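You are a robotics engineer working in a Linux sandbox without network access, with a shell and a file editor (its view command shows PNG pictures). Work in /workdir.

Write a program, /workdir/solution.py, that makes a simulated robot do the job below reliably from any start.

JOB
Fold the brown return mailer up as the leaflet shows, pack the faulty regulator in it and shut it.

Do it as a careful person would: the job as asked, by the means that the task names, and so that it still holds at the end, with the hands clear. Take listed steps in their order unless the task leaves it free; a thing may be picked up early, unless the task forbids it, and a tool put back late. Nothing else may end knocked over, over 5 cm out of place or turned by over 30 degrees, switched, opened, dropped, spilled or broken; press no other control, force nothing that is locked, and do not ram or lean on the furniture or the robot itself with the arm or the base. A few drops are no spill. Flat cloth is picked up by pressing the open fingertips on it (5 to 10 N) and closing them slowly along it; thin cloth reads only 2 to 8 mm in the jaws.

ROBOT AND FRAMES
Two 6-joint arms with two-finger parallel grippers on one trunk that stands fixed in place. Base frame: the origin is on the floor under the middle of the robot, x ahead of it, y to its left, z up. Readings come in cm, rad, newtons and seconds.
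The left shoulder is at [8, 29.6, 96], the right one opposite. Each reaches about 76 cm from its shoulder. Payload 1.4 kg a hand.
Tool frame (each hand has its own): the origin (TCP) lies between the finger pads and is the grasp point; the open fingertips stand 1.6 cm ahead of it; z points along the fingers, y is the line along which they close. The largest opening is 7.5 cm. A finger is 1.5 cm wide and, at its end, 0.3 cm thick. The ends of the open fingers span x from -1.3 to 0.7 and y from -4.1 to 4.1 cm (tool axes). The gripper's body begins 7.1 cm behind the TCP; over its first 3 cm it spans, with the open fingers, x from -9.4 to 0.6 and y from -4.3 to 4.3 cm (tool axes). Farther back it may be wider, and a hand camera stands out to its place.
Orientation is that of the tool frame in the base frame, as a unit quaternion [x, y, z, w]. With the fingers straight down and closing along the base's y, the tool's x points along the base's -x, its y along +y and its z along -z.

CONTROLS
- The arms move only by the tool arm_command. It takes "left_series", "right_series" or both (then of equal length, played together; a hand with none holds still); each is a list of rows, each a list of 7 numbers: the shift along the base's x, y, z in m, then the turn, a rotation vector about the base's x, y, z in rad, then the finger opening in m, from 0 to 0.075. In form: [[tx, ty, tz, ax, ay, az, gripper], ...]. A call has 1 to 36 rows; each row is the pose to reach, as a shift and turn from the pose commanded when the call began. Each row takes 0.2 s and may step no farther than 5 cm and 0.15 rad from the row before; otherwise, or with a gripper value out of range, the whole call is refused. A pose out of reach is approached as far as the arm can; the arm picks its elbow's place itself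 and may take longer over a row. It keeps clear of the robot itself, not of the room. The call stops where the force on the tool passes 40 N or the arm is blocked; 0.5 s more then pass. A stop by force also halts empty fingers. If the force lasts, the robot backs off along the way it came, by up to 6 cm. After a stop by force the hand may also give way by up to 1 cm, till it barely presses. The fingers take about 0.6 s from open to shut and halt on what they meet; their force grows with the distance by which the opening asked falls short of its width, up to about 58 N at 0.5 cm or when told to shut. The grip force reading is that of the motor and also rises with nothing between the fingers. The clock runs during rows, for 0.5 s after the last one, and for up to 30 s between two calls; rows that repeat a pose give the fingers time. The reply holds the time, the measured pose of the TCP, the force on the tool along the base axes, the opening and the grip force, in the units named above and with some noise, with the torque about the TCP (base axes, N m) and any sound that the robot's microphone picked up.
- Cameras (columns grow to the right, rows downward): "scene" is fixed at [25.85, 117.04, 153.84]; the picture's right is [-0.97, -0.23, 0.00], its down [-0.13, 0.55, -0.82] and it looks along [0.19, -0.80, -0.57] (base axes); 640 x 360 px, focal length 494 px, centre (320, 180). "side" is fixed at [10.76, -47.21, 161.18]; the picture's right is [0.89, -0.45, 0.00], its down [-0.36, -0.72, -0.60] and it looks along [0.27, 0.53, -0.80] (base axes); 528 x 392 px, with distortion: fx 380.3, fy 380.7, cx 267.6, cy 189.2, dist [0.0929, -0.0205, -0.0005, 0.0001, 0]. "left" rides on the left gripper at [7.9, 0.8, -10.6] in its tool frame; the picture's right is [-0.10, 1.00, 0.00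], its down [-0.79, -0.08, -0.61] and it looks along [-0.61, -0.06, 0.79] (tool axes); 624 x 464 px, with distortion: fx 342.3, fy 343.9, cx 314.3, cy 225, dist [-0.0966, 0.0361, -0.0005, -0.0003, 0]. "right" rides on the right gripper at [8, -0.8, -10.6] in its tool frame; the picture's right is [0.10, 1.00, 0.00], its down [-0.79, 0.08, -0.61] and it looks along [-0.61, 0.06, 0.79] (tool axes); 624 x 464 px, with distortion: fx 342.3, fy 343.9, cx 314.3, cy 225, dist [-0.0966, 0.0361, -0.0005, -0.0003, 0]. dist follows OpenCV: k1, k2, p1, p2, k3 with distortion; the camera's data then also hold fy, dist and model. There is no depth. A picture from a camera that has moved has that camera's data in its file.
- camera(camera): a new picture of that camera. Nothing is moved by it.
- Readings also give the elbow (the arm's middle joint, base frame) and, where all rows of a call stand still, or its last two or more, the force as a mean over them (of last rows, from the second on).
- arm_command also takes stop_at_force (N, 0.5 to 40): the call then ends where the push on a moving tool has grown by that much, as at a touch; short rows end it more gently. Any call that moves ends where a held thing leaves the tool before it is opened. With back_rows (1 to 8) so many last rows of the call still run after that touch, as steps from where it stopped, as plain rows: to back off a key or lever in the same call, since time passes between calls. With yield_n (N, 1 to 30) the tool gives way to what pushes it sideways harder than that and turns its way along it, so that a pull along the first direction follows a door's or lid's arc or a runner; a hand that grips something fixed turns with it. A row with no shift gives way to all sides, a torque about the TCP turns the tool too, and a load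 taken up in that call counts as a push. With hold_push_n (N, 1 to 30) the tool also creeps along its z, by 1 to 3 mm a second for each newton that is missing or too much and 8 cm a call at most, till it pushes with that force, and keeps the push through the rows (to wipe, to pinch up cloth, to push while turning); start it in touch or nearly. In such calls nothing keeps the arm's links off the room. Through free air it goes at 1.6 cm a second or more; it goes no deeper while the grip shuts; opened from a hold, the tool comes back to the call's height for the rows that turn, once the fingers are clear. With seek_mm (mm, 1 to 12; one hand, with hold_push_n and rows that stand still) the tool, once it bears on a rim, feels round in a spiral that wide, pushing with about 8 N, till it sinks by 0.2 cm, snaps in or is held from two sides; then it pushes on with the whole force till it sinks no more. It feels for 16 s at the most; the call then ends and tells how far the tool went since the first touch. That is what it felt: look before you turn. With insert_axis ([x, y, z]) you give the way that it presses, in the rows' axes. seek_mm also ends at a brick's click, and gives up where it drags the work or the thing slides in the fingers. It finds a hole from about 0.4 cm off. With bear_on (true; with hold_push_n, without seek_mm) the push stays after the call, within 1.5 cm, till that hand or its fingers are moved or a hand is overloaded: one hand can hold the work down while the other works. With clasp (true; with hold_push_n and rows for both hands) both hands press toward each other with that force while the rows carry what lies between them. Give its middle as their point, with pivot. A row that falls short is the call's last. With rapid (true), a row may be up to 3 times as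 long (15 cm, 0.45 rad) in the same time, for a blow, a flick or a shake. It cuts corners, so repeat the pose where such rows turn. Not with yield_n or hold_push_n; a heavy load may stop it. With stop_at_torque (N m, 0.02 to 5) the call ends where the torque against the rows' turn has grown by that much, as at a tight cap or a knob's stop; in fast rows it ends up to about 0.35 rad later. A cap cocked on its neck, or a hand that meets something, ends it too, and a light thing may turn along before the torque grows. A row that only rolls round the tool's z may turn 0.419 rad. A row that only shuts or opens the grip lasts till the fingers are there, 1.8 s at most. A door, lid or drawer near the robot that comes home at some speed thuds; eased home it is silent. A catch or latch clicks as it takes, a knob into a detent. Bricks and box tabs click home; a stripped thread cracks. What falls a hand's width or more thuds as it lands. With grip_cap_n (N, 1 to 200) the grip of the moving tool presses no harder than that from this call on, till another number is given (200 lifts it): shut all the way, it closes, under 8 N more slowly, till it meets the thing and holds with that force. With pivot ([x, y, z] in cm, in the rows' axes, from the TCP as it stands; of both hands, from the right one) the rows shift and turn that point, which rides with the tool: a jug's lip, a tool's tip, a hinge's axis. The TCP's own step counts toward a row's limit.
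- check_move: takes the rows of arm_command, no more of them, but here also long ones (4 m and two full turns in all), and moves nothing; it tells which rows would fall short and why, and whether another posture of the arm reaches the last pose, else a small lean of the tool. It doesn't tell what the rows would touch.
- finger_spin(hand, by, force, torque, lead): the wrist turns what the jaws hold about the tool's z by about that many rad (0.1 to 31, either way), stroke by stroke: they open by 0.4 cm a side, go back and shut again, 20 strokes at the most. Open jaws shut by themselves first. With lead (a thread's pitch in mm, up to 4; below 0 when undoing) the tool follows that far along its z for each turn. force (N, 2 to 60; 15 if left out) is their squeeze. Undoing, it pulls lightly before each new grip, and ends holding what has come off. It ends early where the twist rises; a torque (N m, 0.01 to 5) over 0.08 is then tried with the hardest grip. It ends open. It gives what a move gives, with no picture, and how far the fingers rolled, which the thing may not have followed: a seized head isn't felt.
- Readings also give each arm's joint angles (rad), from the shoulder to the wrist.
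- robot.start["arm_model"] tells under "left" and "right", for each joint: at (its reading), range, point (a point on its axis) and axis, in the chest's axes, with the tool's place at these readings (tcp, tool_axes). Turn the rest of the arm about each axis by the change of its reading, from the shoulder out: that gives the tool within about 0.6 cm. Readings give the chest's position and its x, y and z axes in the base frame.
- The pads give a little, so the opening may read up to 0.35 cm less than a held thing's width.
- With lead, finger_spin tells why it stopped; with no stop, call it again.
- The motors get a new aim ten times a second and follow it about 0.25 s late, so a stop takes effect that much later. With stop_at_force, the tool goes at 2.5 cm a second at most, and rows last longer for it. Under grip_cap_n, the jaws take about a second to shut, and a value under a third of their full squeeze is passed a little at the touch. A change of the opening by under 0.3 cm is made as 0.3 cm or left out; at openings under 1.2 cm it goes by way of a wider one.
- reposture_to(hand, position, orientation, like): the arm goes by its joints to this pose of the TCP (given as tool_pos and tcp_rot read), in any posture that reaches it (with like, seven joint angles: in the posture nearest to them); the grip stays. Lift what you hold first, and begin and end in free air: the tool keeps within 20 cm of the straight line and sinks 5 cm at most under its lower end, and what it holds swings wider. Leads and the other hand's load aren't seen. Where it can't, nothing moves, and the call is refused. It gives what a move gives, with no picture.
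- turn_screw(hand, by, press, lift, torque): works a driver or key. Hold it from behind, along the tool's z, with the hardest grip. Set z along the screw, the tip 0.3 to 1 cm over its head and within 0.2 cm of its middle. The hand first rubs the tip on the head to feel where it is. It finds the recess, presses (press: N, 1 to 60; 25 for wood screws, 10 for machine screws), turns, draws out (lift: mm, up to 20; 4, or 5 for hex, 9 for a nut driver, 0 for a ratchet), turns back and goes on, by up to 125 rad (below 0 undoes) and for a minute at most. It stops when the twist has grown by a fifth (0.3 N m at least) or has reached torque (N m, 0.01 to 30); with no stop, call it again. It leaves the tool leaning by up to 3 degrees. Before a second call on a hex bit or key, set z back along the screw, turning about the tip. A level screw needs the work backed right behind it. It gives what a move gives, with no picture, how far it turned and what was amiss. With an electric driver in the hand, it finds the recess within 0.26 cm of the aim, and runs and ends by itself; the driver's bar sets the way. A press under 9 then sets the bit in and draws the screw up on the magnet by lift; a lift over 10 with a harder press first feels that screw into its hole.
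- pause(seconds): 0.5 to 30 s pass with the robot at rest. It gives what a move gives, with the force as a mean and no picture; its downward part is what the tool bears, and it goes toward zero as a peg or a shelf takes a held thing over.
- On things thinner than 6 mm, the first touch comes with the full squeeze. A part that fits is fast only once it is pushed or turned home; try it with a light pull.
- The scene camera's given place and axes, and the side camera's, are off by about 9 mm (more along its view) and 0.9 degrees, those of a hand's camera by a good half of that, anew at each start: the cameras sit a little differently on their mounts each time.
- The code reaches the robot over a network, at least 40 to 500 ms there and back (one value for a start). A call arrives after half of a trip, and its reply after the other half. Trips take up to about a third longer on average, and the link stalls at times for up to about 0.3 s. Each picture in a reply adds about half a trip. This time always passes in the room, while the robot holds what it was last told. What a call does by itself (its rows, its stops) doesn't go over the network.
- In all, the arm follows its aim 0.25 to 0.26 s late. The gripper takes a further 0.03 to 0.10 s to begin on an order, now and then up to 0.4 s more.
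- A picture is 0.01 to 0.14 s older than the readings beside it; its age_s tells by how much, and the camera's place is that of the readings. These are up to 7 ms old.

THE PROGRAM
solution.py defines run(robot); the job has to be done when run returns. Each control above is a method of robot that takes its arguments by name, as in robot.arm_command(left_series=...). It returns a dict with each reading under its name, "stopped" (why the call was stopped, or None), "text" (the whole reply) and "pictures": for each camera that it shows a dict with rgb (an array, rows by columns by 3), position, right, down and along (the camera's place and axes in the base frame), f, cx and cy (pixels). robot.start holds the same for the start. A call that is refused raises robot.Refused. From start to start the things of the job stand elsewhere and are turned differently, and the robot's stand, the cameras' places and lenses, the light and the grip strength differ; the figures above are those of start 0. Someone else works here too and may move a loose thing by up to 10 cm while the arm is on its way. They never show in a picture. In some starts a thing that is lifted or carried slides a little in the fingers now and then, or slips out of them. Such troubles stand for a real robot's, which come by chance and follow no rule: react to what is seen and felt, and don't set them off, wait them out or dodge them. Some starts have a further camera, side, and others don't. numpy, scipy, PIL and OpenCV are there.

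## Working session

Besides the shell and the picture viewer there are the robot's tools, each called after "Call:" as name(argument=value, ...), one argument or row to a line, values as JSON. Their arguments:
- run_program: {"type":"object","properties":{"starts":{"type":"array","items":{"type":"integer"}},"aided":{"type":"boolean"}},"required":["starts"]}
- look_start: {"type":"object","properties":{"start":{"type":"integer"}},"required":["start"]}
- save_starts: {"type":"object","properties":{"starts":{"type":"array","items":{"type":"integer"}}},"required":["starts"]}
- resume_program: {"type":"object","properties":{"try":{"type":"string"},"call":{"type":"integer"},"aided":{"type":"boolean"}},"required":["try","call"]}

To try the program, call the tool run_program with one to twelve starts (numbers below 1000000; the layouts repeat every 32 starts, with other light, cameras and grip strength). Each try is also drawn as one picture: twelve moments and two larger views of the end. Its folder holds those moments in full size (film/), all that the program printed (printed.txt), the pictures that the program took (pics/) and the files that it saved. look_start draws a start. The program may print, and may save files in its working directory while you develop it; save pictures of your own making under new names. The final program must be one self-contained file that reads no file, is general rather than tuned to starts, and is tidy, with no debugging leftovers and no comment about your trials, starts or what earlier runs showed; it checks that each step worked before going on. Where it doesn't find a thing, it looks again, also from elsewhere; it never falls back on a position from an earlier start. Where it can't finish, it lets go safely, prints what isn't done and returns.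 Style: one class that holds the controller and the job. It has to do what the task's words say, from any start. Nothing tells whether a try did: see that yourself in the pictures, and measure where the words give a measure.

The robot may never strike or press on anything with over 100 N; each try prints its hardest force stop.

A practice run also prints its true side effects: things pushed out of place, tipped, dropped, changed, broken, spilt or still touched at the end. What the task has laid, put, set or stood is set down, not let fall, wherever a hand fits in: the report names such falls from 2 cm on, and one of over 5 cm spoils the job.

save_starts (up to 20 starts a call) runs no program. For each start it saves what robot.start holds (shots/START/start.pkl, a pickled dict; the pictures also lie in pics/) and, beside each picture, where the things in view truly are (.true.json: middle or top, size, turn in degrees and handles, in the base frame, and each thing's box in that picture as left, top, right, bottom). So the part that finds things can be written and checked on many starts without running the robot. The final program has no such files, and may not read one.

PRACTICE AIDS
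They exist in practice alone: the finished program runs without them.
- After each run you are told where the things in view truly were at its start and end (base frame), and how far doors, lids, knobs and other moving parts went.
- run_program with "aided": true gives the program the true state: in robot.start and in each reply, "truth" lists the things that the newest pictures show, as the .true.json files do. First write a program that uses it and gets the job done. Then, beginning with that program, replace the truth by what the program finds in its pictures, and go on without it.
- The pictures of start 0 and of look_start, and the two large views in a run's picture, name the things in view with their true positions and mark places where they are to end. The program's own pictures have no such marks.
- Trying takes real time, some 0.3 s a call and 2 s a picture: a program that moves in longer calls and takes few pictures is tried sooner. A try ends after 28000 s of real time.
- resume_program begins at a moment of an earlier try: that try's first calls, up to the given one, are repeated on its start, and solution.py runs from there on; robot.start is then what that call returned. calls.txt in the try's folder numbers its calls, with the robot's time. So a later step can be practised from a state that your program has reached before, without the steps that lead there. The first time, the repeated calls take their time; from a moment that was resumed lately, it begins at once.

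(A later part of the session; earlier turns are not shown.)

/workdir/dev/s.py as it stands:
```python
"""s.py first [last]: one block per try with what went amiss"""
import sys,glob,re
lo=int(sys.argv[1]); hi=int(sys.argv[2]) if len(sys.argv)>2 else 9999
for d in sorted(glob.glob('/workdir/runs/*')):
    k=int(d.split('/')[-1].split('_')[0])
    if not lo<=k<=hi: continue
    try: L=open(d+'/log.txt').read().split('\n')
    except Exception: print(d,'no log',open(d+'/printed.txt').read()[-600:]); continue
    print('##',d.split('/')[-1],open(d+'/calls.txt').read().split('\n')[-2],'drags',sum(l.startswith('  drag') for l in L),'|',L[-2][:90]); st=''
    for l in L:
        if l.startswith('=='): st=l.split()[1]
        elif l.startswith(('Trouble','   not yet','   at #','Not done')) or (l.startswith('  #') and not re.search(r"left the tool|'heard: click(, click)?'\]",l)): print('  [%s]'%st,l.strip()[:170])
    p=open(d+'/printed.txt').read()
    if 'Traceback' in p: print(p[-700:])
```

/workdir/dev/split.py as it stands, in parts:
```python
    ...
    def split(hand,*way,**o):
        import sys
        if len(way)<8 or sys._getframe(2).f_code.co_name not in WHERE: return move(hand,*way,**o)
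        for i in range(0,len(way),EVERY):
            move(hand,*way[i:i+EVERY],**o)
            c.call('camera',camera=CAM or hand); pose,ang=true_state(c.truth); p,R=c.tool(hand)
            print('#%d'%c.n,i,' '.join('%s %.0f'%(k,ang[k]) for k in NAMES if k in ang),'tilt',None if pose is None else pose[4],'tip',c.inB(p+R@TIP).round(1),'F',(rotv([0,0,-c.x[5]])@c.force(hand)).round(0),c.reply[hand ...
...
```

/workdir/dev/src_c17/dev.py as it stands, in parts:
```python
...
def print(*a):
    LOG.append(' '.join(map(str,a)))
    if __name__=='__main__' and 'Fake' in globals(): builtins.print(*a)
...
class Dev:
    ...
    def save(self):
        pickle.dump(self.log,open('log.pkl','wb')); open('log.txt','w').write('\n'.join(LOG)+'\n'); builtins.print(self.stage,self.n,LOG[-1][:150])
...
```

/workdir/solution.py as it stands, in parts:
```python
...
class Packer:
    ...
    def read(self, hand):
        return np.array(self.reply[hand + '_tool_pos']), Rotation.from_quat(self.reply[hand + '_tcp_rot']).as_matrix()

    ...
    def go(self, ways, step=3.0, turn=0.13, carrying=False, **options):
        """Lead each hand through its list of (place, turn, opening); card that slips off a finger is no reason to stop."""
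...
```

```bash
cd /workdir && grep -n "self.wait(" src/job.py | cut -c1-60 | tr -s ' ' | tr '\n' ' '; echo; python3 - <<'EOF'
import glob,re
for d in sorted(glob.glob('runs/12[01678]_*')):
    L=[l.split() for l in open(d+'/calls.txt')]
    t=[float(l[1]) for l in L]
    print(d[5:],len(L),' '.join('%d:%d'%(i+1,round(t[i]-t[i-1]-.4)) for i in range(1,len(L)) if L[i][3]=='pause' and t[i]-t[i-1]>3))
EOF
```

```text
405: self.wait(seconds) 502: self.wait(12) 562: self.wait(8) 580: self.wait(5) 634: self.wait(20) 668: self.wait(10) 768: self.wait(8) 789: self.wait(10) 815: self.wait(10) 843: self.wait(10) 880: self.wait(10) 887: self.wait(10) 
120_start144 418 138:9 154:26 175:12 193:8 201:8 221:8 229:8 249:5 258:20 267:10 288:20 297:10 343:8 353:10 361:10 383:11 391:10 410:10 414:10
121_start145 395 114:8 130:25 151:12 169:8 177:8 197:8 205:8 225:5 234:20 243:10 264:20 273:10 320:8 330:10 338:10 360:10 368:10 387:10 391:10
121_start146 420 138:8 154:25 175:12 193:8 201:9 221:8 229:8 249:5 258:21 266:10 287:20 298:10 343:8 353:10 361:11 383:10 391:10 410:11 415:11
121_start147 404 112:9 128:25 149:13 167:9 175:8 195:8 203:9 223:6 232:20 242:10 263:20 273:10 329:8 339:10 347:10 369:11 377:10 396:10 400:10
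121_start148 406 102:8 118:25 139:12 157:8 165:8 185:8 193:8 213:5 222:20 232:10 253:20 261:10 331:8 341:10 349:10 371:10 379:10 398:10 402:10
121_start149 371 90:8 106:25 127:12 145:8 153:8 173:8 181:8 201:5 210:20 219:10 240:20 249:10 296:8 306:10 314:10 336:10 344:10 363:10 367:10
121_start150 420 138:8 154:25 176:12 194:8 202:8 222:8 230:8 250:5 259:20 267:10 288:20 298:10 345:8 355:10 363:10 385:10 393:10 412:10 416:10
126_start151 398 114:8 130:25 151:12 169:8 177:8 197:8 205:8 225:5 234:20 243:10 264:20 273:10 321:8 331:10 339:10 361:10 369:10 388:10 393:10
126_start152 370 90:8 106:25 127:12 145:8 153:8 173:8 181:8 201:5 210:20 218:10 239:20 249:10 295:8 305:10 313:10 335:10 343:10 362:10 366:10
126_start153 397 114:8 130:25 151:12 169:8 177:8 197:8 205:8 225:5 234:20 244:10 265:20 275:10 322:8 332:10 340:10 362:10 370:10 389:10 393:10
126_start154 408 126:8 142:25 163:12 181:8 189:8 209:8 217:8 237:5 246:20 255:10 276:20 286:10 333:8 343:10 351:10 373:10 381:10 400:10 404:10
126_start155 409 126:8 142:25 163:12 181:8 189:8 209:8 217:8 237:5 246:20 256:10 277:20 286:10 332:8 342:10 350:10 372:10 380:10 399:10 404:10
126_start156 396 114:8 130:25 151:12 169:8 177:8 197:8 205:8 225:5 234:20 244:10 265:20 275:10 321:8 331:10 339:10 361:10 369:10 388:10 392:10
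127_start157 516 114:8 130:25 151:12 169:8 177:8 197:8 205:8 225:5 234:20 272:5 281:20 340:5 349:20 357:10 378:20 387:10 432:8 442:10 450:10 459:10 481:10 489:10 508:10 512:10
127_start158 535 134:8 150:25 171:12 189:8 197:8 217:8 225:8 245:5 254:20 292:5 301:20 360:5 369:20 379:10 400:20 413:10 460:8 470:10 478:10 500:10 508:10 527:10 531:10
127_start159 418 126:9 142:26 163:13 181:9 189:8 209:9 217:9 237:6 246:21 255:10 276:20 286:10 343:8 353:11 361:11 383:11 391:11 410:10 414:10
127_start160 370 90:8 106:25 127:12 145:8 153:8 173:8 181:8 201:5 210:20 219:10 240:20 248:10 293:8 303:10 311:10 333:10 341:10 360:10 365:10
127_start161 409 126:8 142:25 163:12 181:8 189:8 209:8 217:8 237:5 246:20 255:10 276:20 285:10 332:8 342:10 350:10 372:10 380:10 399:10 404:10
127_start162 395 114:8 130:25 151:12 169:8 177:8 197:8 205:8 225:5 234:20 243:10 264:20 273:10 320:8 330:10 338:10 360:10 368:10 387:10 391:10
127_start163 523 126:8 142:25 163:12 181:8 189:8 209:8 217:8 237:5 246:20 284:5 293:20 352:5 361:20 370:10 391:20 401:10 448:8 458:10 466:10 488:10 496:10 515:10 519:10
127_start164 485 90:8 106:25 127:12 145:8 153:8 173:8 181:8 201:5 210:20 248:5 257:20 316:5 325:20 334:10 355:20 363:10 408:8 418:10 426:10 448:10 456:10 475:10 480:10
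127_start165 372 90:8 106:25 127:12 145:8 153:8 173:8 181:8 201:5 210:20 220:10 241:20 250:10 297:8 307:10 315:10 337:10 345:10 364:10 368:10
128_start166 455 114:8 130:25 151:12 169:8 177:8 197:8 205:8 225:5 234:20 272:5 281:20 340:5 349:20 408:5 417:20
128_start167 386 102:8 118:25 139:12 157:8 165:8 185:8 193:8 213:5 222:20 231:10 252:20 262:10 309:8 319:10 327:10 349:10 357:10 376:10 381:10
128_start168 384 102:8 118:25 139:12 157:8 165:8 185:8 193:8 213:5 222:20 231:10 252:20 262:10 307:8 317:10 325:10 347:10 355:10 374:10 379:10
128_start169 405 126:8 142:25 163:13 181:8 189:9 209:8 217:8 237:5 246:20 254:10 275:20 284:10 330:9 340:10 348:10 370:10 378:10 397:10 401:11
128_start170 397 114:9 130:26 151:13 169:8 177:9 197:8 205:8 225:5 234:21 242:10 263:21 272:10 320:8 330:10 338:11 360:11 368:10 387:11 392:11
128_start171 418 138:8 154:25 175:12 193:8 201:8 221:8 229:8 249:5 258:20 268:10 289:20 298:10 343:8 353:10 361:10 383:10 391:10 410:10 414:10
128_start172 404 124:8 140:25 161:12 179:8 187:8 207:8 215:8 235:5 244:20 253:10 274:20 283:10 329:9 339:10 347:10 369:10 377:10 396:11 400:10
128_start173 370 90:8 106:25 127:12 146:8 154:8 174:8 182:8 202:5 211:20 220:10 241:20 250:10 295:8 305:10 313:10 335:10 343:10 362:10 366:10
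128_start174 396 114:8 130:25 151:12 169:8 177:8 197:8 205:8 225:5 234:20 244:10 265:20 274:10 321:8 331:10 339:10 361:10 369:10 388:10 392:10
128_start175 455 172:8 188:25 209:12 227:8 235:9 255:8 263:9 283:5 292:20 302:11 323:21 333:10 380:9 390:11 398:10 420:11 428:10 447:11 451:11
```

```bash
cd /workdir && python3 - <<'EOF'
import glob,os
from PIL import Image, ImageDraw
im=Image.new('RGB',(300*4,223))
for i,(r,after) in enumerate([('127_start157',234),('127_start158',254),('127_start163',246),('127_start164',210)]):
    cams=[int(l.split()[0]) for l in open(f'runs/{r}/calls.txt') if l.split()[3]=='camera']
    pics=sorted(glob.glob(f'runs/{r}/pics/*.png'),key=lambda p:int(os.path.basename(p).split('_')[0]))[-len(cams):]
    k=next(j for j,c in enumerate(cams) if c>after)
    a=Image.open(pics[k]).resize((300,223)); ImageDraw.Draw(a).text((4,4),r+' '+os.path.basename(pics[k]),fill='yellow'); im.paste(a,(i*300,0))
im.save('dev/m.png')
EOF
```

```text
(no output)
```

View /workdir/dev/m.png

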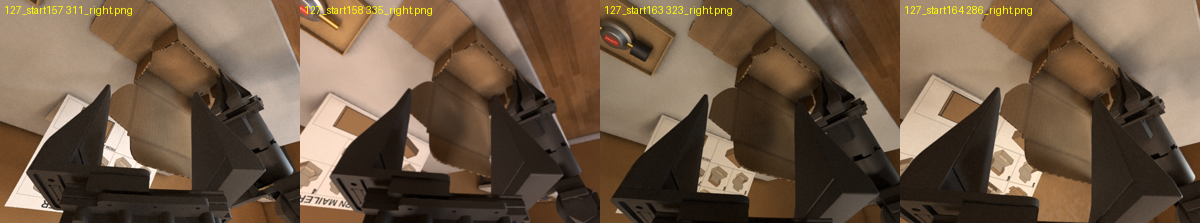

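```bash
cd /workdir && python3 dev/final.py && cp solution.py dev/final_132.py && rm -rf dev/src_c17b && cp -r src dev/src_c17b && diff dev/final_120.py solution.py; cat > dev/pz.py <<'EOF'
"""pz.py GLOB: the long pauses (call:seconds) of tidy runs; a repeated one is a second go. Normal: 8 25 12 8 8 8 8 5 20 10 20 10 8 10 10 10 10 10 10"""
import glob,sys,os
NORMAL=[8,25,12,8,8,8,8,5,20,10,20,10,8,10,10,10,10,10,10]
for d in sorted(glob.glob('/workdir/runs/'+sys.argv[1])):
    L=[l.split() for l in open(d+'/calls.txt')]; t=[float(l[1]) for l in L]
    P=[(i+1,t[i]-t[i-1]-.4) for i in range(1,len(L)) if L[i][3]=='pause' and t[i]-t[i-1]>3]
    same=len(P)==len(NORMAL) and all(abs(p[1]-n)<1.2 for p,n in zip(P,NORMAL))
    print(os.path.basename(d),len(L),'no second go' if same else ' '.join('%d:%.0f'%p for p in P),open(d+'/printed.txt').read().splitlines()[:-1])
EOF
```

```text
1740 lines; longest 140 over 140: 0 unused: ['__init__', 'run']
936,939c936
<             held = *self.aim[holder], None
<             self.go({holder: [self.tipped(holder, (-s * 9.3, 0, 0), (0, -s, 0), 9.5 + self.attempt)], hand: [way.pop(0)]}, step=1)
<             self.move(hand, way.pop(0), step=1)
<             self.move(holder, held, step=0.5)
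---
>             self.get_under(side, way.pop(0), way.pop(0))
953a951,959
> 
>     def get_under(self, side, beside, under):
>         """Tip the mailer till a flat side lifts off the table, and slide under that, farther by what the mailer has drifted off."""
>         hand, holder, s = WORKER[side], self.holder, SIDE[side]
>         held, before, inward = (*self.aim[holder], None), self.read(holder)[0], self.at(-s, 0, 0) - self.at(0, 0, 0)
>         self.go({holder: [self.tipped(holder, (-s * 9.3, 0, 0), (0, -s, 0), 9.5 + self.attempt)], hand: [beside]}, step=1)
>         farther = np.clip((self.read(holder)[0] - before) @ inward - 0.6, 0, 1.3) + 0.2 * self.attempt
>         self.move(hand, (under[0] + farther * inward, *under[1:]), step=1)
>         self.move(holder, held, step=0.5)
```

Call:
run_program(
  starts=[157,158,163,164,166],
  aided=false,
)

```text
start 157: the program ran to its end; ended at 1028 s after 395 calls; force stops 0; side effects: none; picture: runs/132_start157/film.png
truly, at the start (base frame, cm): brown return mailer middle [39.6, 9.9, 74.1], turned -59.0 degrees; faulty regulator middle [42.8, -28.1, 76.0], turned -89.0 degrees; brown return mailer inside top [39.9, 10.1, 74.3], turned -59.0 degrees; brown return mailer left outer wall middle [33.4, 20.1, 74.1], turned to -0.0 degrees (shut 90.0, open 0.0); brown return mailer left wall top middle [31.8, 22.7, 74.1], turned to 0.0 degrees (shut 90.0, open 0.0); brown return mailer left back ear middle [40.6, 23.9, 74.1], turned to 0.0 degrees (shut 90.0, open 0.0); brown return mailer left front ear middle [26.6, 15.4, 74.1], turned to -0.0 degrees (shut 90.0, open 0.0); brown return mailer left inner wall middle [30.3, 25.2, 74.1], turned to 0.0 degrees (shut 90.0, open 0.0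); brown return mailer back wall middle [46.7, 14.2, 74.1], turned to -0.0 degrees (shut 90.0, open 0.0); brown return mailer front wall middle [32.5, 5.6, 74.1], turned to 0.0 degrees (shut 90.0, open 0.0); regulator tray middle [42.8, -27.7, 74.7], turned -89.0 degrees; brown return mailer right front ear middle [38.5, -4.2, 74.1], turned to -0.0 degrees (shut 90.0, open 0.0); brown return mailer left lid wing middle [48.5, 27.1, 74.1], turned to 0.0 degrees (shut 90.0, open 0.0); brown return mailer lid middle [53.6, 18.4, 74.1], turned to -0.0 degrees (shut 90.0, open 0.0); brown return mailer right inner wall middle [48.9, -5.5, 74.1], turned to 0.0 degrees (shut 90.0, open 0.0); brown return mailer right wall top middle [47.3, -3.0, 74.1], turned to 0.0 degrees (shut 90.0, open 0.0)
truly, at the end (base frame, cm): brown return mailer middle [39.3, 9.1, 74.1], turned -91.0 degrees; faulty regulator middle [39.5, 7.9, 75.9], turned -92.0 degrees; brown return mailer inside top [39.7, 9.1, 74.3], turned -91.0 degrees; regulator tray middle [42.8, -27.7, 74.7], turned -89.0 degrees; brown return mailer left wall top middle [39.5, 18.1, 79.5], turned to 90.3 degrees (shut 90.0, open 0.0); brown return mailer left front ear middle [36.3, 18.2, 76.7], turned to 89.5 degrees (shut 90.0, open 0.0); brown return mailer left outer wall middle [39.5, 18.5, 76.8], turned to 89.5 degrees (shut 90.0, open 0.0); brown return mailer left inner wall middle [39.5, 17.8, 76.8], turned to 88.9 degrees (shut 90.0, open 0.0); brown return mailer left lid wing middle [39.5, 17.3, 77.3], turned to 90.4 degrees (shut 90.0, open 0.0); brown return mailer left back ear middle [42.6, 18.0, 76.6], turned to 89.5 degrees (shut 90.0, open 0.0); brown return mailer front wall middle [33.6, 9.3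, 76.8], turned to 89.1 degrees (shut 90.0, open 0.0); brown return mailer lid middle [39.3, 9.1, 79.2], turned to 91.0 degrees (shut 90.0, open 0.0); brown return mailer tuck flap middle [33.9, 9.3, 76.7], turned to 88.5 degrees (shut 90.0, open 0.0)
truly, parts that move: brown return mailer left outer wall turns from 90 (shut) to 0 (open) degrees: -0 at the start, -0 to 90.5 on the way, 89.5 at the end; brown return mailer left wall top turns from 90 (shut) to 0 (open) degrees: 0 at the start, 0 to 98.9 on the way, 90.3 at the end; brown return mailer left back ear turns from 90 (shut) to 0 (open) degrees: 0 at the start, -60.9 to 147.8 on the way, 89.5 at the end; brown return mailer left front ear turns from 90 (shut) to 0 (open) degrees: -0 at the start, -0 to 164.4 on the way, 89.5 at the end; brown return mailer left inner wall turns from 90 (shut) to 0 (open) degrees: 0 at the start, 0 to 111.4 on the way, 88.9 at the end; brown return mailer back wall turns from 90 (shut) to 0 (open) degrees: -0 at the start, -0.1 to 155.3 on the way, 91.4 at the end; brown return mailer front wall turns from 90 (shut) to 0 (open) degrees: 0 at the start, 0 to 91.4 on the way, 89.1 at the end; brown return mailer right front ear turns from 90 (shut) to 0 (open) degrees: -0 at the start, -0 to 155.4 on the way, 89.5 at the end
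The regulator is packed and the mailer is shut.

start 158: the program ran to its end; ended at 1111 s after 414 calls; force stops 0; side effects: none; picture: runs/132_start158/film.png
truly, at the start (base frame, cm): brown return mailer middle [49.3, 27.9, 74.1], turned -58.0 degrees; faulty regulator middle [56.7, -11.7, 76.0], turned -88.0 degrees; brown return mailer inside top [49.6, 28.1, 74.3], turned -58.0 degrees; brown return mailer left front ear middle [36.3, 33.3, 74.1], turned to -0.0 degrees (shut 90.0, open 0.0); brown return mailer front wall middle [42.2, 23.5, 74.1], turned to 0.0 degrees (shut 90.0, open 0.0); brown return mailer left outer wall middle [42.9, 38.1, 74.1], turned to -0.0 degrees (shut 90.0, open 0.0); brown return mailer left wall top middle [41.4, 40.6, 74.1], turned to 0.0 degrees (shut 90.0, open 0.0); brown return mailer left inner wall middle [39.8, 43.1, 74.1], turned to 0.0 degrees (shut 90.0, open 0.0); brown return mailer left back ear middle [50.2, 41.9, 74.1], turned to 0.0 degrees (shut 90.0, open 0.0); brown return mailer right front ear middle [48.4, 13.8, 74.1], turned to -0.0 degrees (shut 90.0, open 0.0); brown return mailer back wall middle [56.3, 32.3, 74.1], turned to -0.0 degrees (shut 90.0, open 0.0); brown return mailer right outer wall middle [55.6, 17.7, 74.1], turned to -0.0 degrees (shut 90.0, open 0.0); brown return mailer left lid wing middle [58.0, 45.2, 74.1], turned to 0.0 degrees (shut 90.0, open 0.0); brown return mailer right wall top middle [57.2, 15.1, 74.1], turned to 0.0 degrees (shut 90.0, open 0.0); brown return mailer right back ear middle [62.2, 22.5, 74.1], turned to 0.0 degrees (shut 90.0, open 0.0); brown return mailer lid middle [63.2, 36.6, 74.1], turned to -0.0 degrees (shut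 90.0, open 0.0)
truly, at the end (base frame, cm): brown return mailer middle [40.2, 11.8, 74.1], turned -90.0 degrees; faulty regulator middle [40.4, 10.9, 75.9], turned -90.0 degrees; brown return mailer left wall top middle [40.1, 20.8, 79.4], turned to 92.2 degrees (shut 90.0, open 0.0); brown return mailer left front ear middle [36.9, 20.7, 76.7], turned to 89.5 degrees (shut 90.0, open 0.0); brown return mailer left outer wall middle [40.1, 21.1, 76.8], turned to 89.5 degrees (shut 90.0, open 0.0); brown return mailer left inner wall middle [40.1, 20.4, 76.8], turned to 87.1 degrees (shut 90.0, open 0.0); brown return mailer left lid wing middle [40.1, 19.9, 77.3], turned to 91.5 degrees (shut 90.0, open 0.0); brown return mailer left back ear middle [43.3, 20.8, 76.6], turned to 89.5 degrees (shut 90.0, open 0.0); brown return mailer lid middle [40.2, 11.8, 79.2], turned to 91.0 degrees (shut 90.0, open 0.0); brown return mailer front wall middle [34.5, 11.7, 76.8], turned to 89.1 degrees (shut 90.0, open 0.0); brown return mailer tuck flap middle [34.8, 11.7, 76.7], turned to 88.5 degrees (shut 90.0, open 0.0); brown return mailer back wall middle [45.8, 11.8, 76.8], turned to 91.4 degrees (shut 90.0, open 0.0)
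truly, parts that move: brown return mailer left front ear turns from 90 (shut) to 0 (open) degrees: -0 at the start, -0 to 167 on the way, 89.5 at the end; brown return mailer front wall turns from 90 (shut) to 0 (open) degrees: 0 at the start, 0 to 100 on the way, 89.1 at the end; brown return mailer left outer wall turns from 90 (shut) to 0 (open) degrees: -0 at the start, -0.2 to 90.5 on the way, 89.5 at the end; brown return mailer left wall top turns from 90 (shut) to 0 (open) degrees: 0 at the start, 0 to 99.1 on the way, 92.2 at the end; brown return mailer left inner wall turns from 90 (shut) to 0 (open) degrees: 0 at the start, 0 to 111.2 on the way, 87.1 at the end; brown return mailer left back ear turns from 90 (shut) to 0 (open) degrees: 0 at the start, -48.6 to 146.7 on the way, 89.5 at the end; brown return mailer right front ear turns from 90 (shut) to 0 (open) degrees: -0 at the start, -0 to 157.4 on the way, 89.5 at the end; brown return mailer back wall turns from 90 (shut) to 0 (open) degrees: -0 at the start, -0 to 151.7 on the way, 91.4 at the end
The regulator is packed and the mailer is shut.

start 163: the program ran to its end; ended at 1060 s after 405 calls; force stops 0; side effects: none; picture: runs/132_start163/film.png
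truly, at the start (base frame, cm): brown return mailer middle [47.6, 12.7, 74.1], turned -100.0 degrees; faulty regulator middle [58.3, -19.7, 76.0], turned 89.0 degrees; brown return mailer inside top [48.0, 12.6, 74.3], turned -100.0 degrees; brown return mailer front wall middle [39.5, 14.1, 74.1], turned to 0.0 degrees (shut 90.0, open 0.0); brown return mailer right front ear middle [37.6, 2.8, 74.1], turned to -0.0 degrees (shut 90.0, open 0.0); brown return mailer left front ear middle [41.6, 25.4, 74.1], turned to -0.0 degrees (shut 90.0, open 0.0); brown return mailer right outer wall middle [45.6, 0.8, 74.1], turned to -0.0 degrees (shut 90.0, open 0.0); brown return mailer left outer wall middle [49.7, 24.5, 74.1], turned to -0.0 degrees (shut 90.0, open 0.0); brown return mailer right wall top middle [45.1, -2.1, 74.1], turned to 0.0 degrees (shut 90.0, open 0.0); brown return mailer left wall top middle [50.2, 27.4, 74.1], turned to 0.0 degrees (shut 90.0, open 0.0); brown return mailer right inner wall middle [44.6, -5.0, 74.1], turned to 0.0 degrees (shut 90.0, open 0.0); brown return mailer left inner wall middle [50.7, 30.3, 74.1], turned to 0.0 degrees (shut 90.0, open 0.0); brown return mailer back wall middle [55.8, 11.2, 74.1], turned to -0.0 degrees (shut 90.0, open 0.0); brown return mailer right back ear middle [53.7, 0.0, 74.1], turned to 0.0 degrees (shut 90.0, open 0.0); brown return mailer left back ear middle [57.7, 22.6, 74.1], turned to 0.0 degrees (shut 90.0, open 0.0); brown return mailer lid middle [63.9, 9.8, 74.1], turned to -0.0 degrees (shut 90.0, open 0.0)
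truly, at the end (base frame, cm): brown return mailer middle [42.3, 10.2, 74.1], turned -90.0 degrees; faulty regulator middle [42.7, 10.5, 75.9], turned 93.0 degrees; brown return mailer inside top [42.7, 10.2, 74.3], turned -90.0 degrees; brown return mailer left wall top middle [42.3, 19.2, 79.4], turned to 92.5 degrees (shut 90.0, open 0.0); brown return mailer left front ear middle [39.1, 19.2, 76.7], turned to 89.5 degrees (shut 90.0, open 0.0); brown return mailer left outer wall middle [42.3, 19.6, 76.8], turned to 89.5 degrees (shut 90.0, open 0.0); brown return mailer left inner wall middle [42.3, 18.8, 76.8], turned to 86.8 degrees (shut 90.0, open 0.0); brown return mailer left lid wing middle [42.3, 18.4, 77.3], turned to 88.8 degrees (shut 90.0, open 0.0); brown return mailer left back ear middle [45.4, 19.2, 76.6], turned to 89.5 degrees (shut 90.0, open 0.0); brown return mailer front wall middle [36.6, 10.2, 76.8], turned to 89.1 degrees (shut 90.0, open 0.0); brown return mailer tuck flap middle [36.9, 10.2, 76.7], turned to 88.5 degrees (shut 90.0, open 0.0); brown return mailer lid middle [42.4, 10.2, 79.2], turned to 91.0 degrees (shut 90.0, open 0.0); regulator tray middle [58.3, -20.1, 74.7], turned 89.0 degrees; brown return mailer back wall middle [47.9, 10.2, 76.8], turned to 91.4 degrees (shut 90.0, open 0.0)
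truly, parts that move: brown return mailer front wall turns from 90 (shut) to 0 (open) degrees: 0 at the start, 0 to 100.6 on the way, 89.1 at the end; brown return mailer right front ear turns from 90 (shut) to 0 (open) degrees: -0 at the start, -0 to 157.5 on the way, 89.5 at the end; brown return mailer left front ear turns from 90 (shut) to 0 (open) degrees: -0 at the start, -0 to 162.4 on the way, 89.5 at the end; brown return mailer right outer wall turns from 90 (shut) to 0 (open) degrees: -0 at the start, -0 to 90.5 on the way, 89.5 at the end; brown return mailer left outer wall turns from 90 (shut) to 0 (open) degrees: -0 at the start, -0.1 to 90.5 on the way, 89.5 at the end; brown return mailer right wall top turns from 90 (shut) to 0 (open) degrees: 0 at the start, -0.1 to 98.3 on the way, 92.3 at the end; brown return mailer left wall top turns from 90 (shut) to 0 (open) degrees: 0 at the start, 0 to 98.5 on the way, 92.5 at the end; brown return mailer right inner wall turns from 90 (shut) to 0 (open) degrees: 0 at the start, 0 to 101.7 on the way, 86.9 at the end
The regulator is packed and the mailer is shut.

start 164: the program ran to its end; ended at 992 s after 382 calls; force stops 0; side effects: none; picture: runs/132_start164/film.png
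truly, at the start (base frame, cm): brown return mailer middle [41.2, 6.1, 74.1], turned 28.0 degrees; faulty regulator middle [38.2, -22.0, 76.0], turned -94.0 degrees; brown return mailer inside top [41.0, 6.4, 74.3], turned 28.0 degrees; brown return mailer left back ear middle [27.3, 8.0, 74.1], turned to 0.0 degrees (shut 90.0, open 0.0); regulator tray middle [38.2, -21.6, 74.7], turned -94.0 degrees; brown return mailer back wall middle [37.3, 13.4, 74.1], turned to -0.0 degrees (shut 90.0, open 0.0); brown return mailer left lid wing middle [24.5, 16.0, 74.1], turned to 0.0 degrees (shut 90.0, open 0.0); brown return mailer left outer wall middle [30.6, 0.5, 74.1], turned to -0.0 degrees (shut 90.0, open 0.0); brown return mailer left front ear middle [34.9, -6.5, 74.1], turned to -0.0 degrees (shut 90.0, open 0.0); brown return mailer lid middle [33.5, 20.6, 74.1], turned to -0.0 degrees (shut 90.0, open 0.0); brown return mailer left wall top middle [28.0, -0.9, 74.1], turned to 0.0 degrees (shut 90.0, open 0.0); brown return mailer left inner wall middle [25.4, -2.3, 74.1], turned to 0.0 degrees (shut 90.0, open 0.0); brown return mailer front wall middle [45.1, -1.2, 74.1], turned to 0.0 degrees (shut 90.0, open 0.0); brown return mailer tuck flap middle [29.9, 27.5, 74.1], turned to -0.0 degrees (shut 90.0, open 0.0); brown return mailer right back ear middle [47.5, 18.7, 74.1], turned to 0.0 degrees (shut 90.0, open 0.0); brown return mailer right lid wing middle [42.4, 25.5, 74.1], turned to 0.0 degrees (shut 90.0, open 0.0)
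truly, at the end (base frame, cm): brown return mailer middle [39.6, 11.8, 74.1], turned -86.0 degrees; faulty regulator middle [40.3, 11.0, 75.9], turned -87.0 degrees; brown return mailer inside top [40.0, 11.8, 74.3], turned -86.0 degrees; regulator tray middle [38.2, -21.6, 74.7], turned -94.0 degrees; brown return mailer left wall top middle [38.9, 20.8, 79.4], turned to 92.3 degrees (shut 90.0, open 0.0); brown return mailer left front ear middle [35.7, 20.6, 76.7], turned to 89.5 degrees (shut 90.0, open 0.0); brown return mailer left outer wall middle [38.9, 21.1, 76.8], turned to 89.5 degrees (shut 90.0, open 0.0); brown return mailer left inner wall middle [38.9, 20.4, 76.8], turned to 87.0 degrees (shut 90.0, open 0.0); brown return mailer left lid wing middle [39.0, 19.9, 77.3], turned to 93.6 degrees (shut 90.0, open 0.0); brown return mailer left back ear middle [42.0, 21.0, 76.6], turned to 89.5 degrees (shut 90.0, open 0.0); brown return mailer lid middle [39.6, 11.8, 79.2], turned to 91.1 degrees (shut 90.0, open 0.0); brown return mailer front wall middle [33.9, 11.4, 76.8], turned to 89.1 degrees (shut 90.0, open 0.0); brown return mailer tuck flap middle [34.2, 11.4, 76.7], turned to 88.4 degrees (shut 90.0, open 0.0); brown return mailer back wall middle [45.1, 12.2, 76.8], turned to 91.3 degrees (shut 90.0, open 0.0)
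truly, parts that move: brown return mailer left back ear turns from 90 (shut) to 0 (open) degrees: 0 at the start, -49.8 to 149.8 on the way, 89.5 at the end; brown return mailer back wall turns from 90 (shut) to 0 (open) degrees: -0 at the start, -0.1 to 152.1 on the way, 91.3 at the end; brown return mailer left lid wing turns from 90 (shut) to 0 (open) degrees: 0 at the start, 0 to 157.1 on the way, 93.6 at the end; brown return mailer left outer wall turns from 90 (shut) to 0 (open) degrees: -0 at the start, -0 to 90.5 on the way, 89.5 at the end; brown return mailer left front ear turns from 90 (shut) to 0 (open) degrees: -0 at the start, -0 to 164.1 on the way, 89.5 at the end; brown return mailer lid turns from 90 (shut) to 0 (open) degrees: -0 at the start, -10.3 to 91.1 on the way, 91.1 at the end; brown return mailer left wall top turns from 90 (shut) to 0 (open) degrees: 0 at the start, 0 to 98.5 on the way, 92.3 at the end; brown return mailer left inner wall turns from 90 (shut) to 0 (open) degrees: 0 at the start, 0 to 111.4 on the way, 87 at the end
The regulator is packed and the mailer is shut.

start 166: the program ran to its end; ended at 1080 s after 417 calls; force stops 0; side effects: none; picture: runs/132_start166/film.png
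truly, at the start (base frame, cm): brown return mailer middle [41.0, 11.3, 74.1], turned -53.0 degrees; faulty regulator middle [44.3, -23.3, 76.0], turned 34.0 degrees; brown return mailer inside top [41.4, 11.6, 74.3], turned -53.0 degrees; regulator tray middle [43.9, -23.5, 74.7], turned 34.0 degrees; brown return mailer right front ear middle [41.5, -2.8, 74.1], turned to -0.0 degrees (shut 90.0, open 0.0); brown return mailer left front ear middle [27.6, 15.4, 74.1], turned to -0.0 degrees (shut 90.0, open 0.0); brown return mailer left outer wall middle [33.7, 20.8, 74.1], turned to -0.0 degrees (shut 90.0, open 0.0); brown return mailer left wall top middle [31.9, 23.2, 74.1], turned to 0.0 degrees (shut 90.0, open 0.0); brown return mailer left inner wall middle [30.1, 25.5, 74.1], turned to 0.0 degrees (shut 90.0, open 0.0); brown return mailer front wall middle [34.5, 6.3, 74.1], turned to 0.0 degrees (shut 90.0, open 0.0); brown return mailer right inner wall middle [51.9, -2.9, 74.1], turned to 0.0 degrees (shut 90.0, open 0.0); brown return mailer right wall top middle [50.2, -0.6, 74.1], turned to 0.0 degrees (shut 90.0, open 0.0); brown return mailer left back ear middle [40.6, 25.4, 74.1], turned to 0.0 degrees (shut 90.0, open 0.0); brown return mailer right outer wall middle [48.3, 1.8, 74.1], turned to -0.0 degrees (shut 90.0, open 0.0); brown return mailer back wall middle [47.6, 16.4, 74.1], turned to -0.0 degrees (shut 90.0, open 0.0); brown return mailer left lid wing middle [48.0, 29.4, 74.1], turned to 0.0 degrees (shut 90.0, open 0.0)
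truly, at the end (base frame, cm): brown return mailer middle [36.8, 11.6, 74.1], turned -87.0 degrees; faulty regulator middle [37.4, 11.9, 75.9], turned 93.0 degrees; brown return mailer inside top [37.2, 11.6, 74.3], turned -87.0 degrees; brown return mailer left wall top middle [36.2, 20.6, 79.4], turned to 92.2 degrees (shut 90.0, open 0.0); brown return mailer left outer wall middle [36.2, 20.9, 76.8], turned to 89.5 degrees (shut 90.0, open 0.0); brown return mailer left front ear middle [33.0, 20.4, 76.7], turned to 89.5 degrees (shut 90.0, open 0.0); regulator tray middle [43.9, -23.5, 74.7], turned 34.0 degrees; brown return mailer left inner wall middle [36.2, 20.2, 76.8], turned to 87.0 degrees (shut 90.0, open 0.0); brown return mailer left lid wing middle [36.3, 19.7, 77.3], turned to 92.7 degrees (shut 90.0, open 0.0); brown return mailer left back ear middle [39.3, 20.7, 76.6], turned to 89.5 degrees (shut 90.0, open 0.0); brown return mailer lid middle [36.8, 11.6, 79.2], turned to 91.0 degrees (shut 90.0, open 0.0); brown return mailer front wall middle [31.1, 11.2, 76.8], turned to 89.0 degrees (shut 90.0, open 0.0); brown return mailer tuck flap middle [31.4, 11.2, 76.7], turned to 88.6 degrees (shut 90.0, open 0.0); brown return mailer back wall middle [42.3, 11.9, 76.8], turned to 91.4 degrees (shut 90.0, open 0.0)
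truly, parts that move: brown return mailer right front ear turns from 90 (shut) to 0 (open) degrees: -0 at the start, -0 to 158.2 on the way, 89.5 at the end; brown return mailer left front ear turns from 90 (shut) to 0 (open) degrees: -0 at the start, -0 to 158 on the way, 89.5 at the end; brown return mailer left outer wall turns from 90 (shut) to 0 (open) degrees: -0 at the start, -0 to 90.5 on the way, 89.5 at the end; brown return mailer left wall top turns from 90 (shut) to 0 (open) degrees: 0 at the start, 0 to 99 on the way, 92.2 at the end; brown return mailer left inner wall turns from 90 (shut) to 0 (open) degrees: 0 at the start, 0 to 102.6 on the way, 87 at the end; brown return mailer front wall turns from 90 (shut) to 0 (open) degrees: 0 at the start, 0 to 95.5 on the way, 89 at the end; brown return mailer right inner wall turns from 90 (shut) to 0 (open) degrees: 0 at the start, 0 to 105.6 on the way, 86.7 at the end; brown return mailer right wall top turns from 90 (shut) to 0 (open) degrees: 0 at the start, 0 to 98.3 on the way, 92.5 at the end
The regulator is packed and the mailer is shut.
```

```bash
cd /workdir && python3 dev/pz.py '132_*'
```

```text
132_start157 395 no second go []
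132_start158 414 no second go []
132_start163 405 no second go []
132_start164 382 no second go []
132_start166 417 114:8 130:25 151:12 169:8 177:8 197:8 205:8 225:5 234:20 242:10 263:20 271:10 318:8 328:10 336:10 358:10 366:10 385:10 391:10 409:10 413:10 []
```

View /workdir/runs/132_start166/film.png

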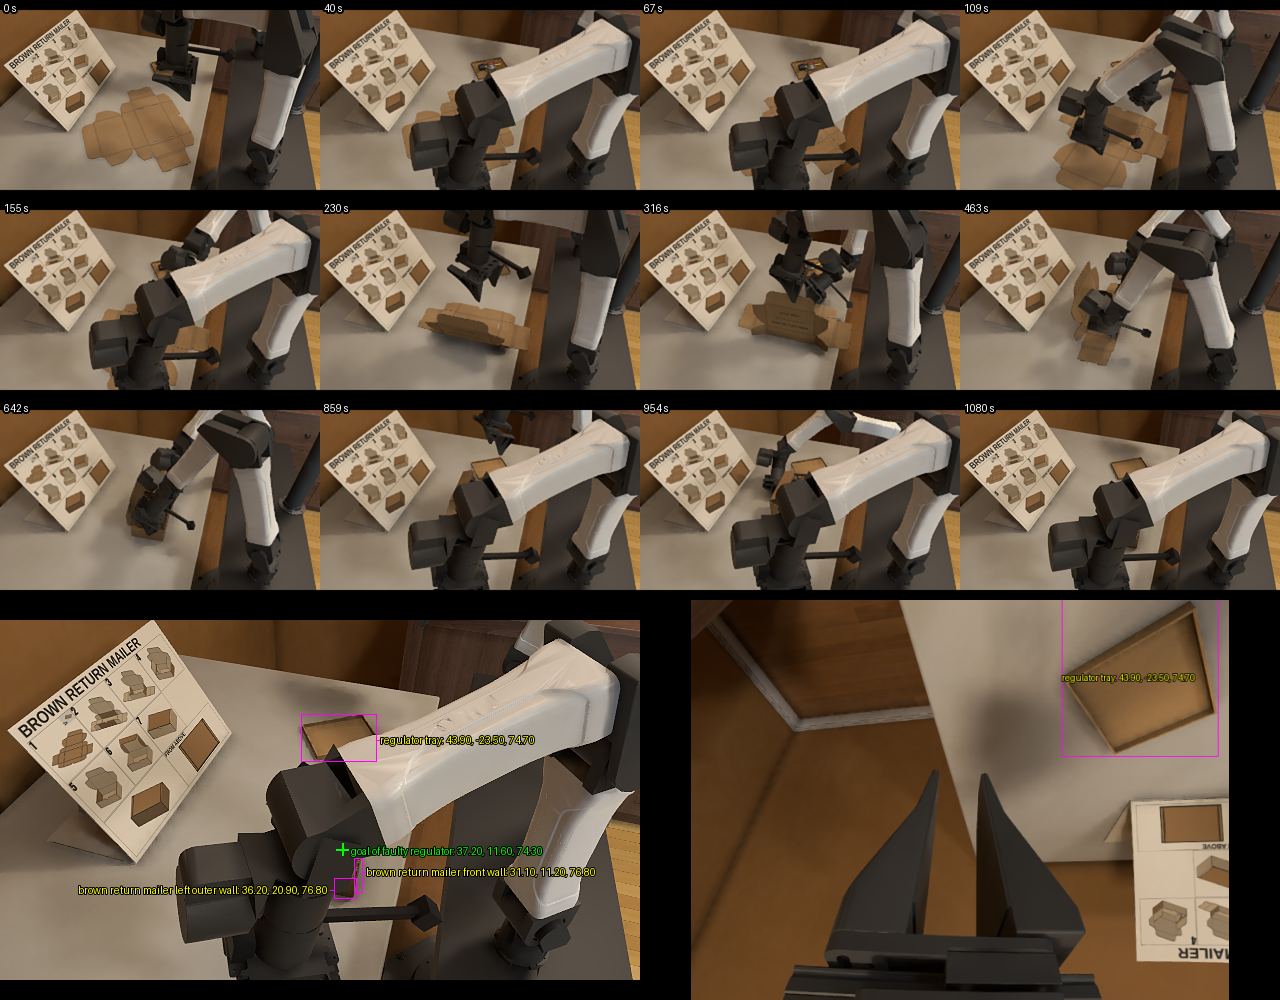

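```bash
cd /workdir; grep -n "    def shut_lid" -A52 solution.py | cut -d- -f2- | sed '/# ---- /,$d'; grep -n "    def second_stand" -A8 solution.py | cut -d- -f2-; awk '$1>=372 {printf "%s %s %s; ", $1,$2,substr($4,1,3)}' runs/132_start166/calls.txt; grep "goal" runs/130_start166/log.txt
```

```text
1139:    def shut_lid(self, side='L', x=4.5):
        """Swing the lid down, one finger on it and the other guiding the tuck in behind the front wall."""
        hand, s = WORKER[side], SIDE[side]

        def pose(lid, tuck, slack=0.0, force=0.0):
            turn = down(90 + s * 90, 20, -s * np.clip(lid + tuck / 2 - 86, 0, 38))
            R, t = self.panel('lid', lid=lid)
            front = self.on_panel('tuck', (x, np.interp(lid, [40, 57], [25.7, 25.1]), -CARD / 2), lid=lid, tuck=tuck)
            closing = -s * turn[:, 1]
            opening = min(((R @ (x, 21.92, -CARD / 2) + t - front) @ R[:, 2]) / (closing @ R[:, 2]) + slack, 7.5)
            return Pose(front, turn, opening, finger(s, opening), -force * UP)

        def on_lid(a, lean, force):
            place = self.on_panel('lid', (x, 19.6, -CARD / 2), lid=a)
            return Pose(place, down(90 + s * 90, 20, -s * lean), 5.0, finger(-s, 5.0), -force * UP)

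        def poses():
            lid, tuck, guided = self.angle('lid'), self.angle('tuck'), 124 + 3 * self.attempt
            way = [pose(lid, tuck, 1.5)]
            way += [pose(np.interp(k, [0, 9, 16], [lid, max(lid, 24), 57]), np.interp(k, [0, 3, 9, 14], [tuck, 92, 120, guided]),
                         np.interp(k, [0, 3, 9], [1.5, 0.8, 0])) for k in range(1, 17)]
            way += [pose(*step) for step in ((61, guided), (65, guided), (69, guided - 2, 0, 1), (72, 112, 0, 2))]
            way = [on_lid(lid - 3, 20, 0)] if lid > 66 else way
            way.insert(0, shifted(way[0], 0, 0, 4))
            return way + [on_lid(*step) for step in ((75, 20, 2), (78, 14, 4), (82, 8, 5), (86, 3, 6), (90, 0, 8), (91, 0, 12))]
        self.withdraw()
        self.back_stop('R' if side == 'L' else 'L')
        if 40 < self.angle('lid') <= 66:
            self.reopen_lid(side)
        way = self.approach(hand, poses, 'lid')
        self.move(hand, *way, step=1.5)
        self.wait(10)
        self.expect(crease('lid'), rad(90), rad(3))
        self.expect(crease('tuck'), rad(90), rad(1))
        for each in (hand, other_hand(hand)):
            self.lift_off(each)
        self.park(other_hand(hand))
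        self.wait(10)
        self.take_stock('lid', 'tuck')

580:    def second_stand(self):
        """Where the rest is done: the front wall toward the robot, as near the middle as the tray allows."""
        y = np.arange(11, 30)
        x = np.maximum(np.interp(y, [12, 24], [42, 39.5]), self.edge + 7.5)
        stands = np.c_[x, y, rad(-84 - 1.3 * (x - 42))]
        if self.locked('R'):
            room = self.room(stands, OUTLINE[(OUTLINE[:, 1] < 10) & (OUTLINE[:, 0] < 12)])
        else:
            room = self.room(np.linspace(self.first_stand(), stands, 8), OUTLINE[OUTLINE[:, 1] < 6]).min(0)
372 937.8 arm; 373 938.9 pau; 374 939.0 cam; 375 943.6 arm; 376 947.0 arm; 377 948.2 pau; 378 948.2 cam; 379 953.5 arm; 380 958.1 arm; 381 959.2 pau; 382 959.3 cam; 383 967.0 arm; 384 970.6 arm; 385 981.1 pau; 386 984.4 arm; 387 985.5 arm; 388 988.5 arm; 389 991.9 arm; 390 992.7 rep; 391 1003.2 pau; 392 1005.7 arm; 393 1006.5 rep; 394 1007.6 pau; 395 1007.7 cam; 396 1013.0 arm; 397 1016.9 arm; 398 1018.0 pau; 399 1018.0 cam; 400 1019.5 arm; 401 1020.6 pau; 402 1020.7 cam; 403 1025.8 arm; 404 1030.1 arm; 405 1031.2 pau; 406 1031.3 cam; 407 1039.7 arm; 408 1040.6 arm; 409 1051.1 pau; 410 1054.1 arm; 411 1057.0 arm; 412 1060.5 arm; 413 1071.0 pau; 414 1073.4 arm; 415 1074.5 pau; 416 1074.5 cam; 417 1080.4 arm;   goal [40.   15.    0.05] [42.   11.   -1.47] edge 23.0
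  goal [40.   15.    0.05] [42.   11.   -1.47] edge 23.0
  goal [40.   15.    0.05] [42.   11.   -1.47] edge 23.0
```

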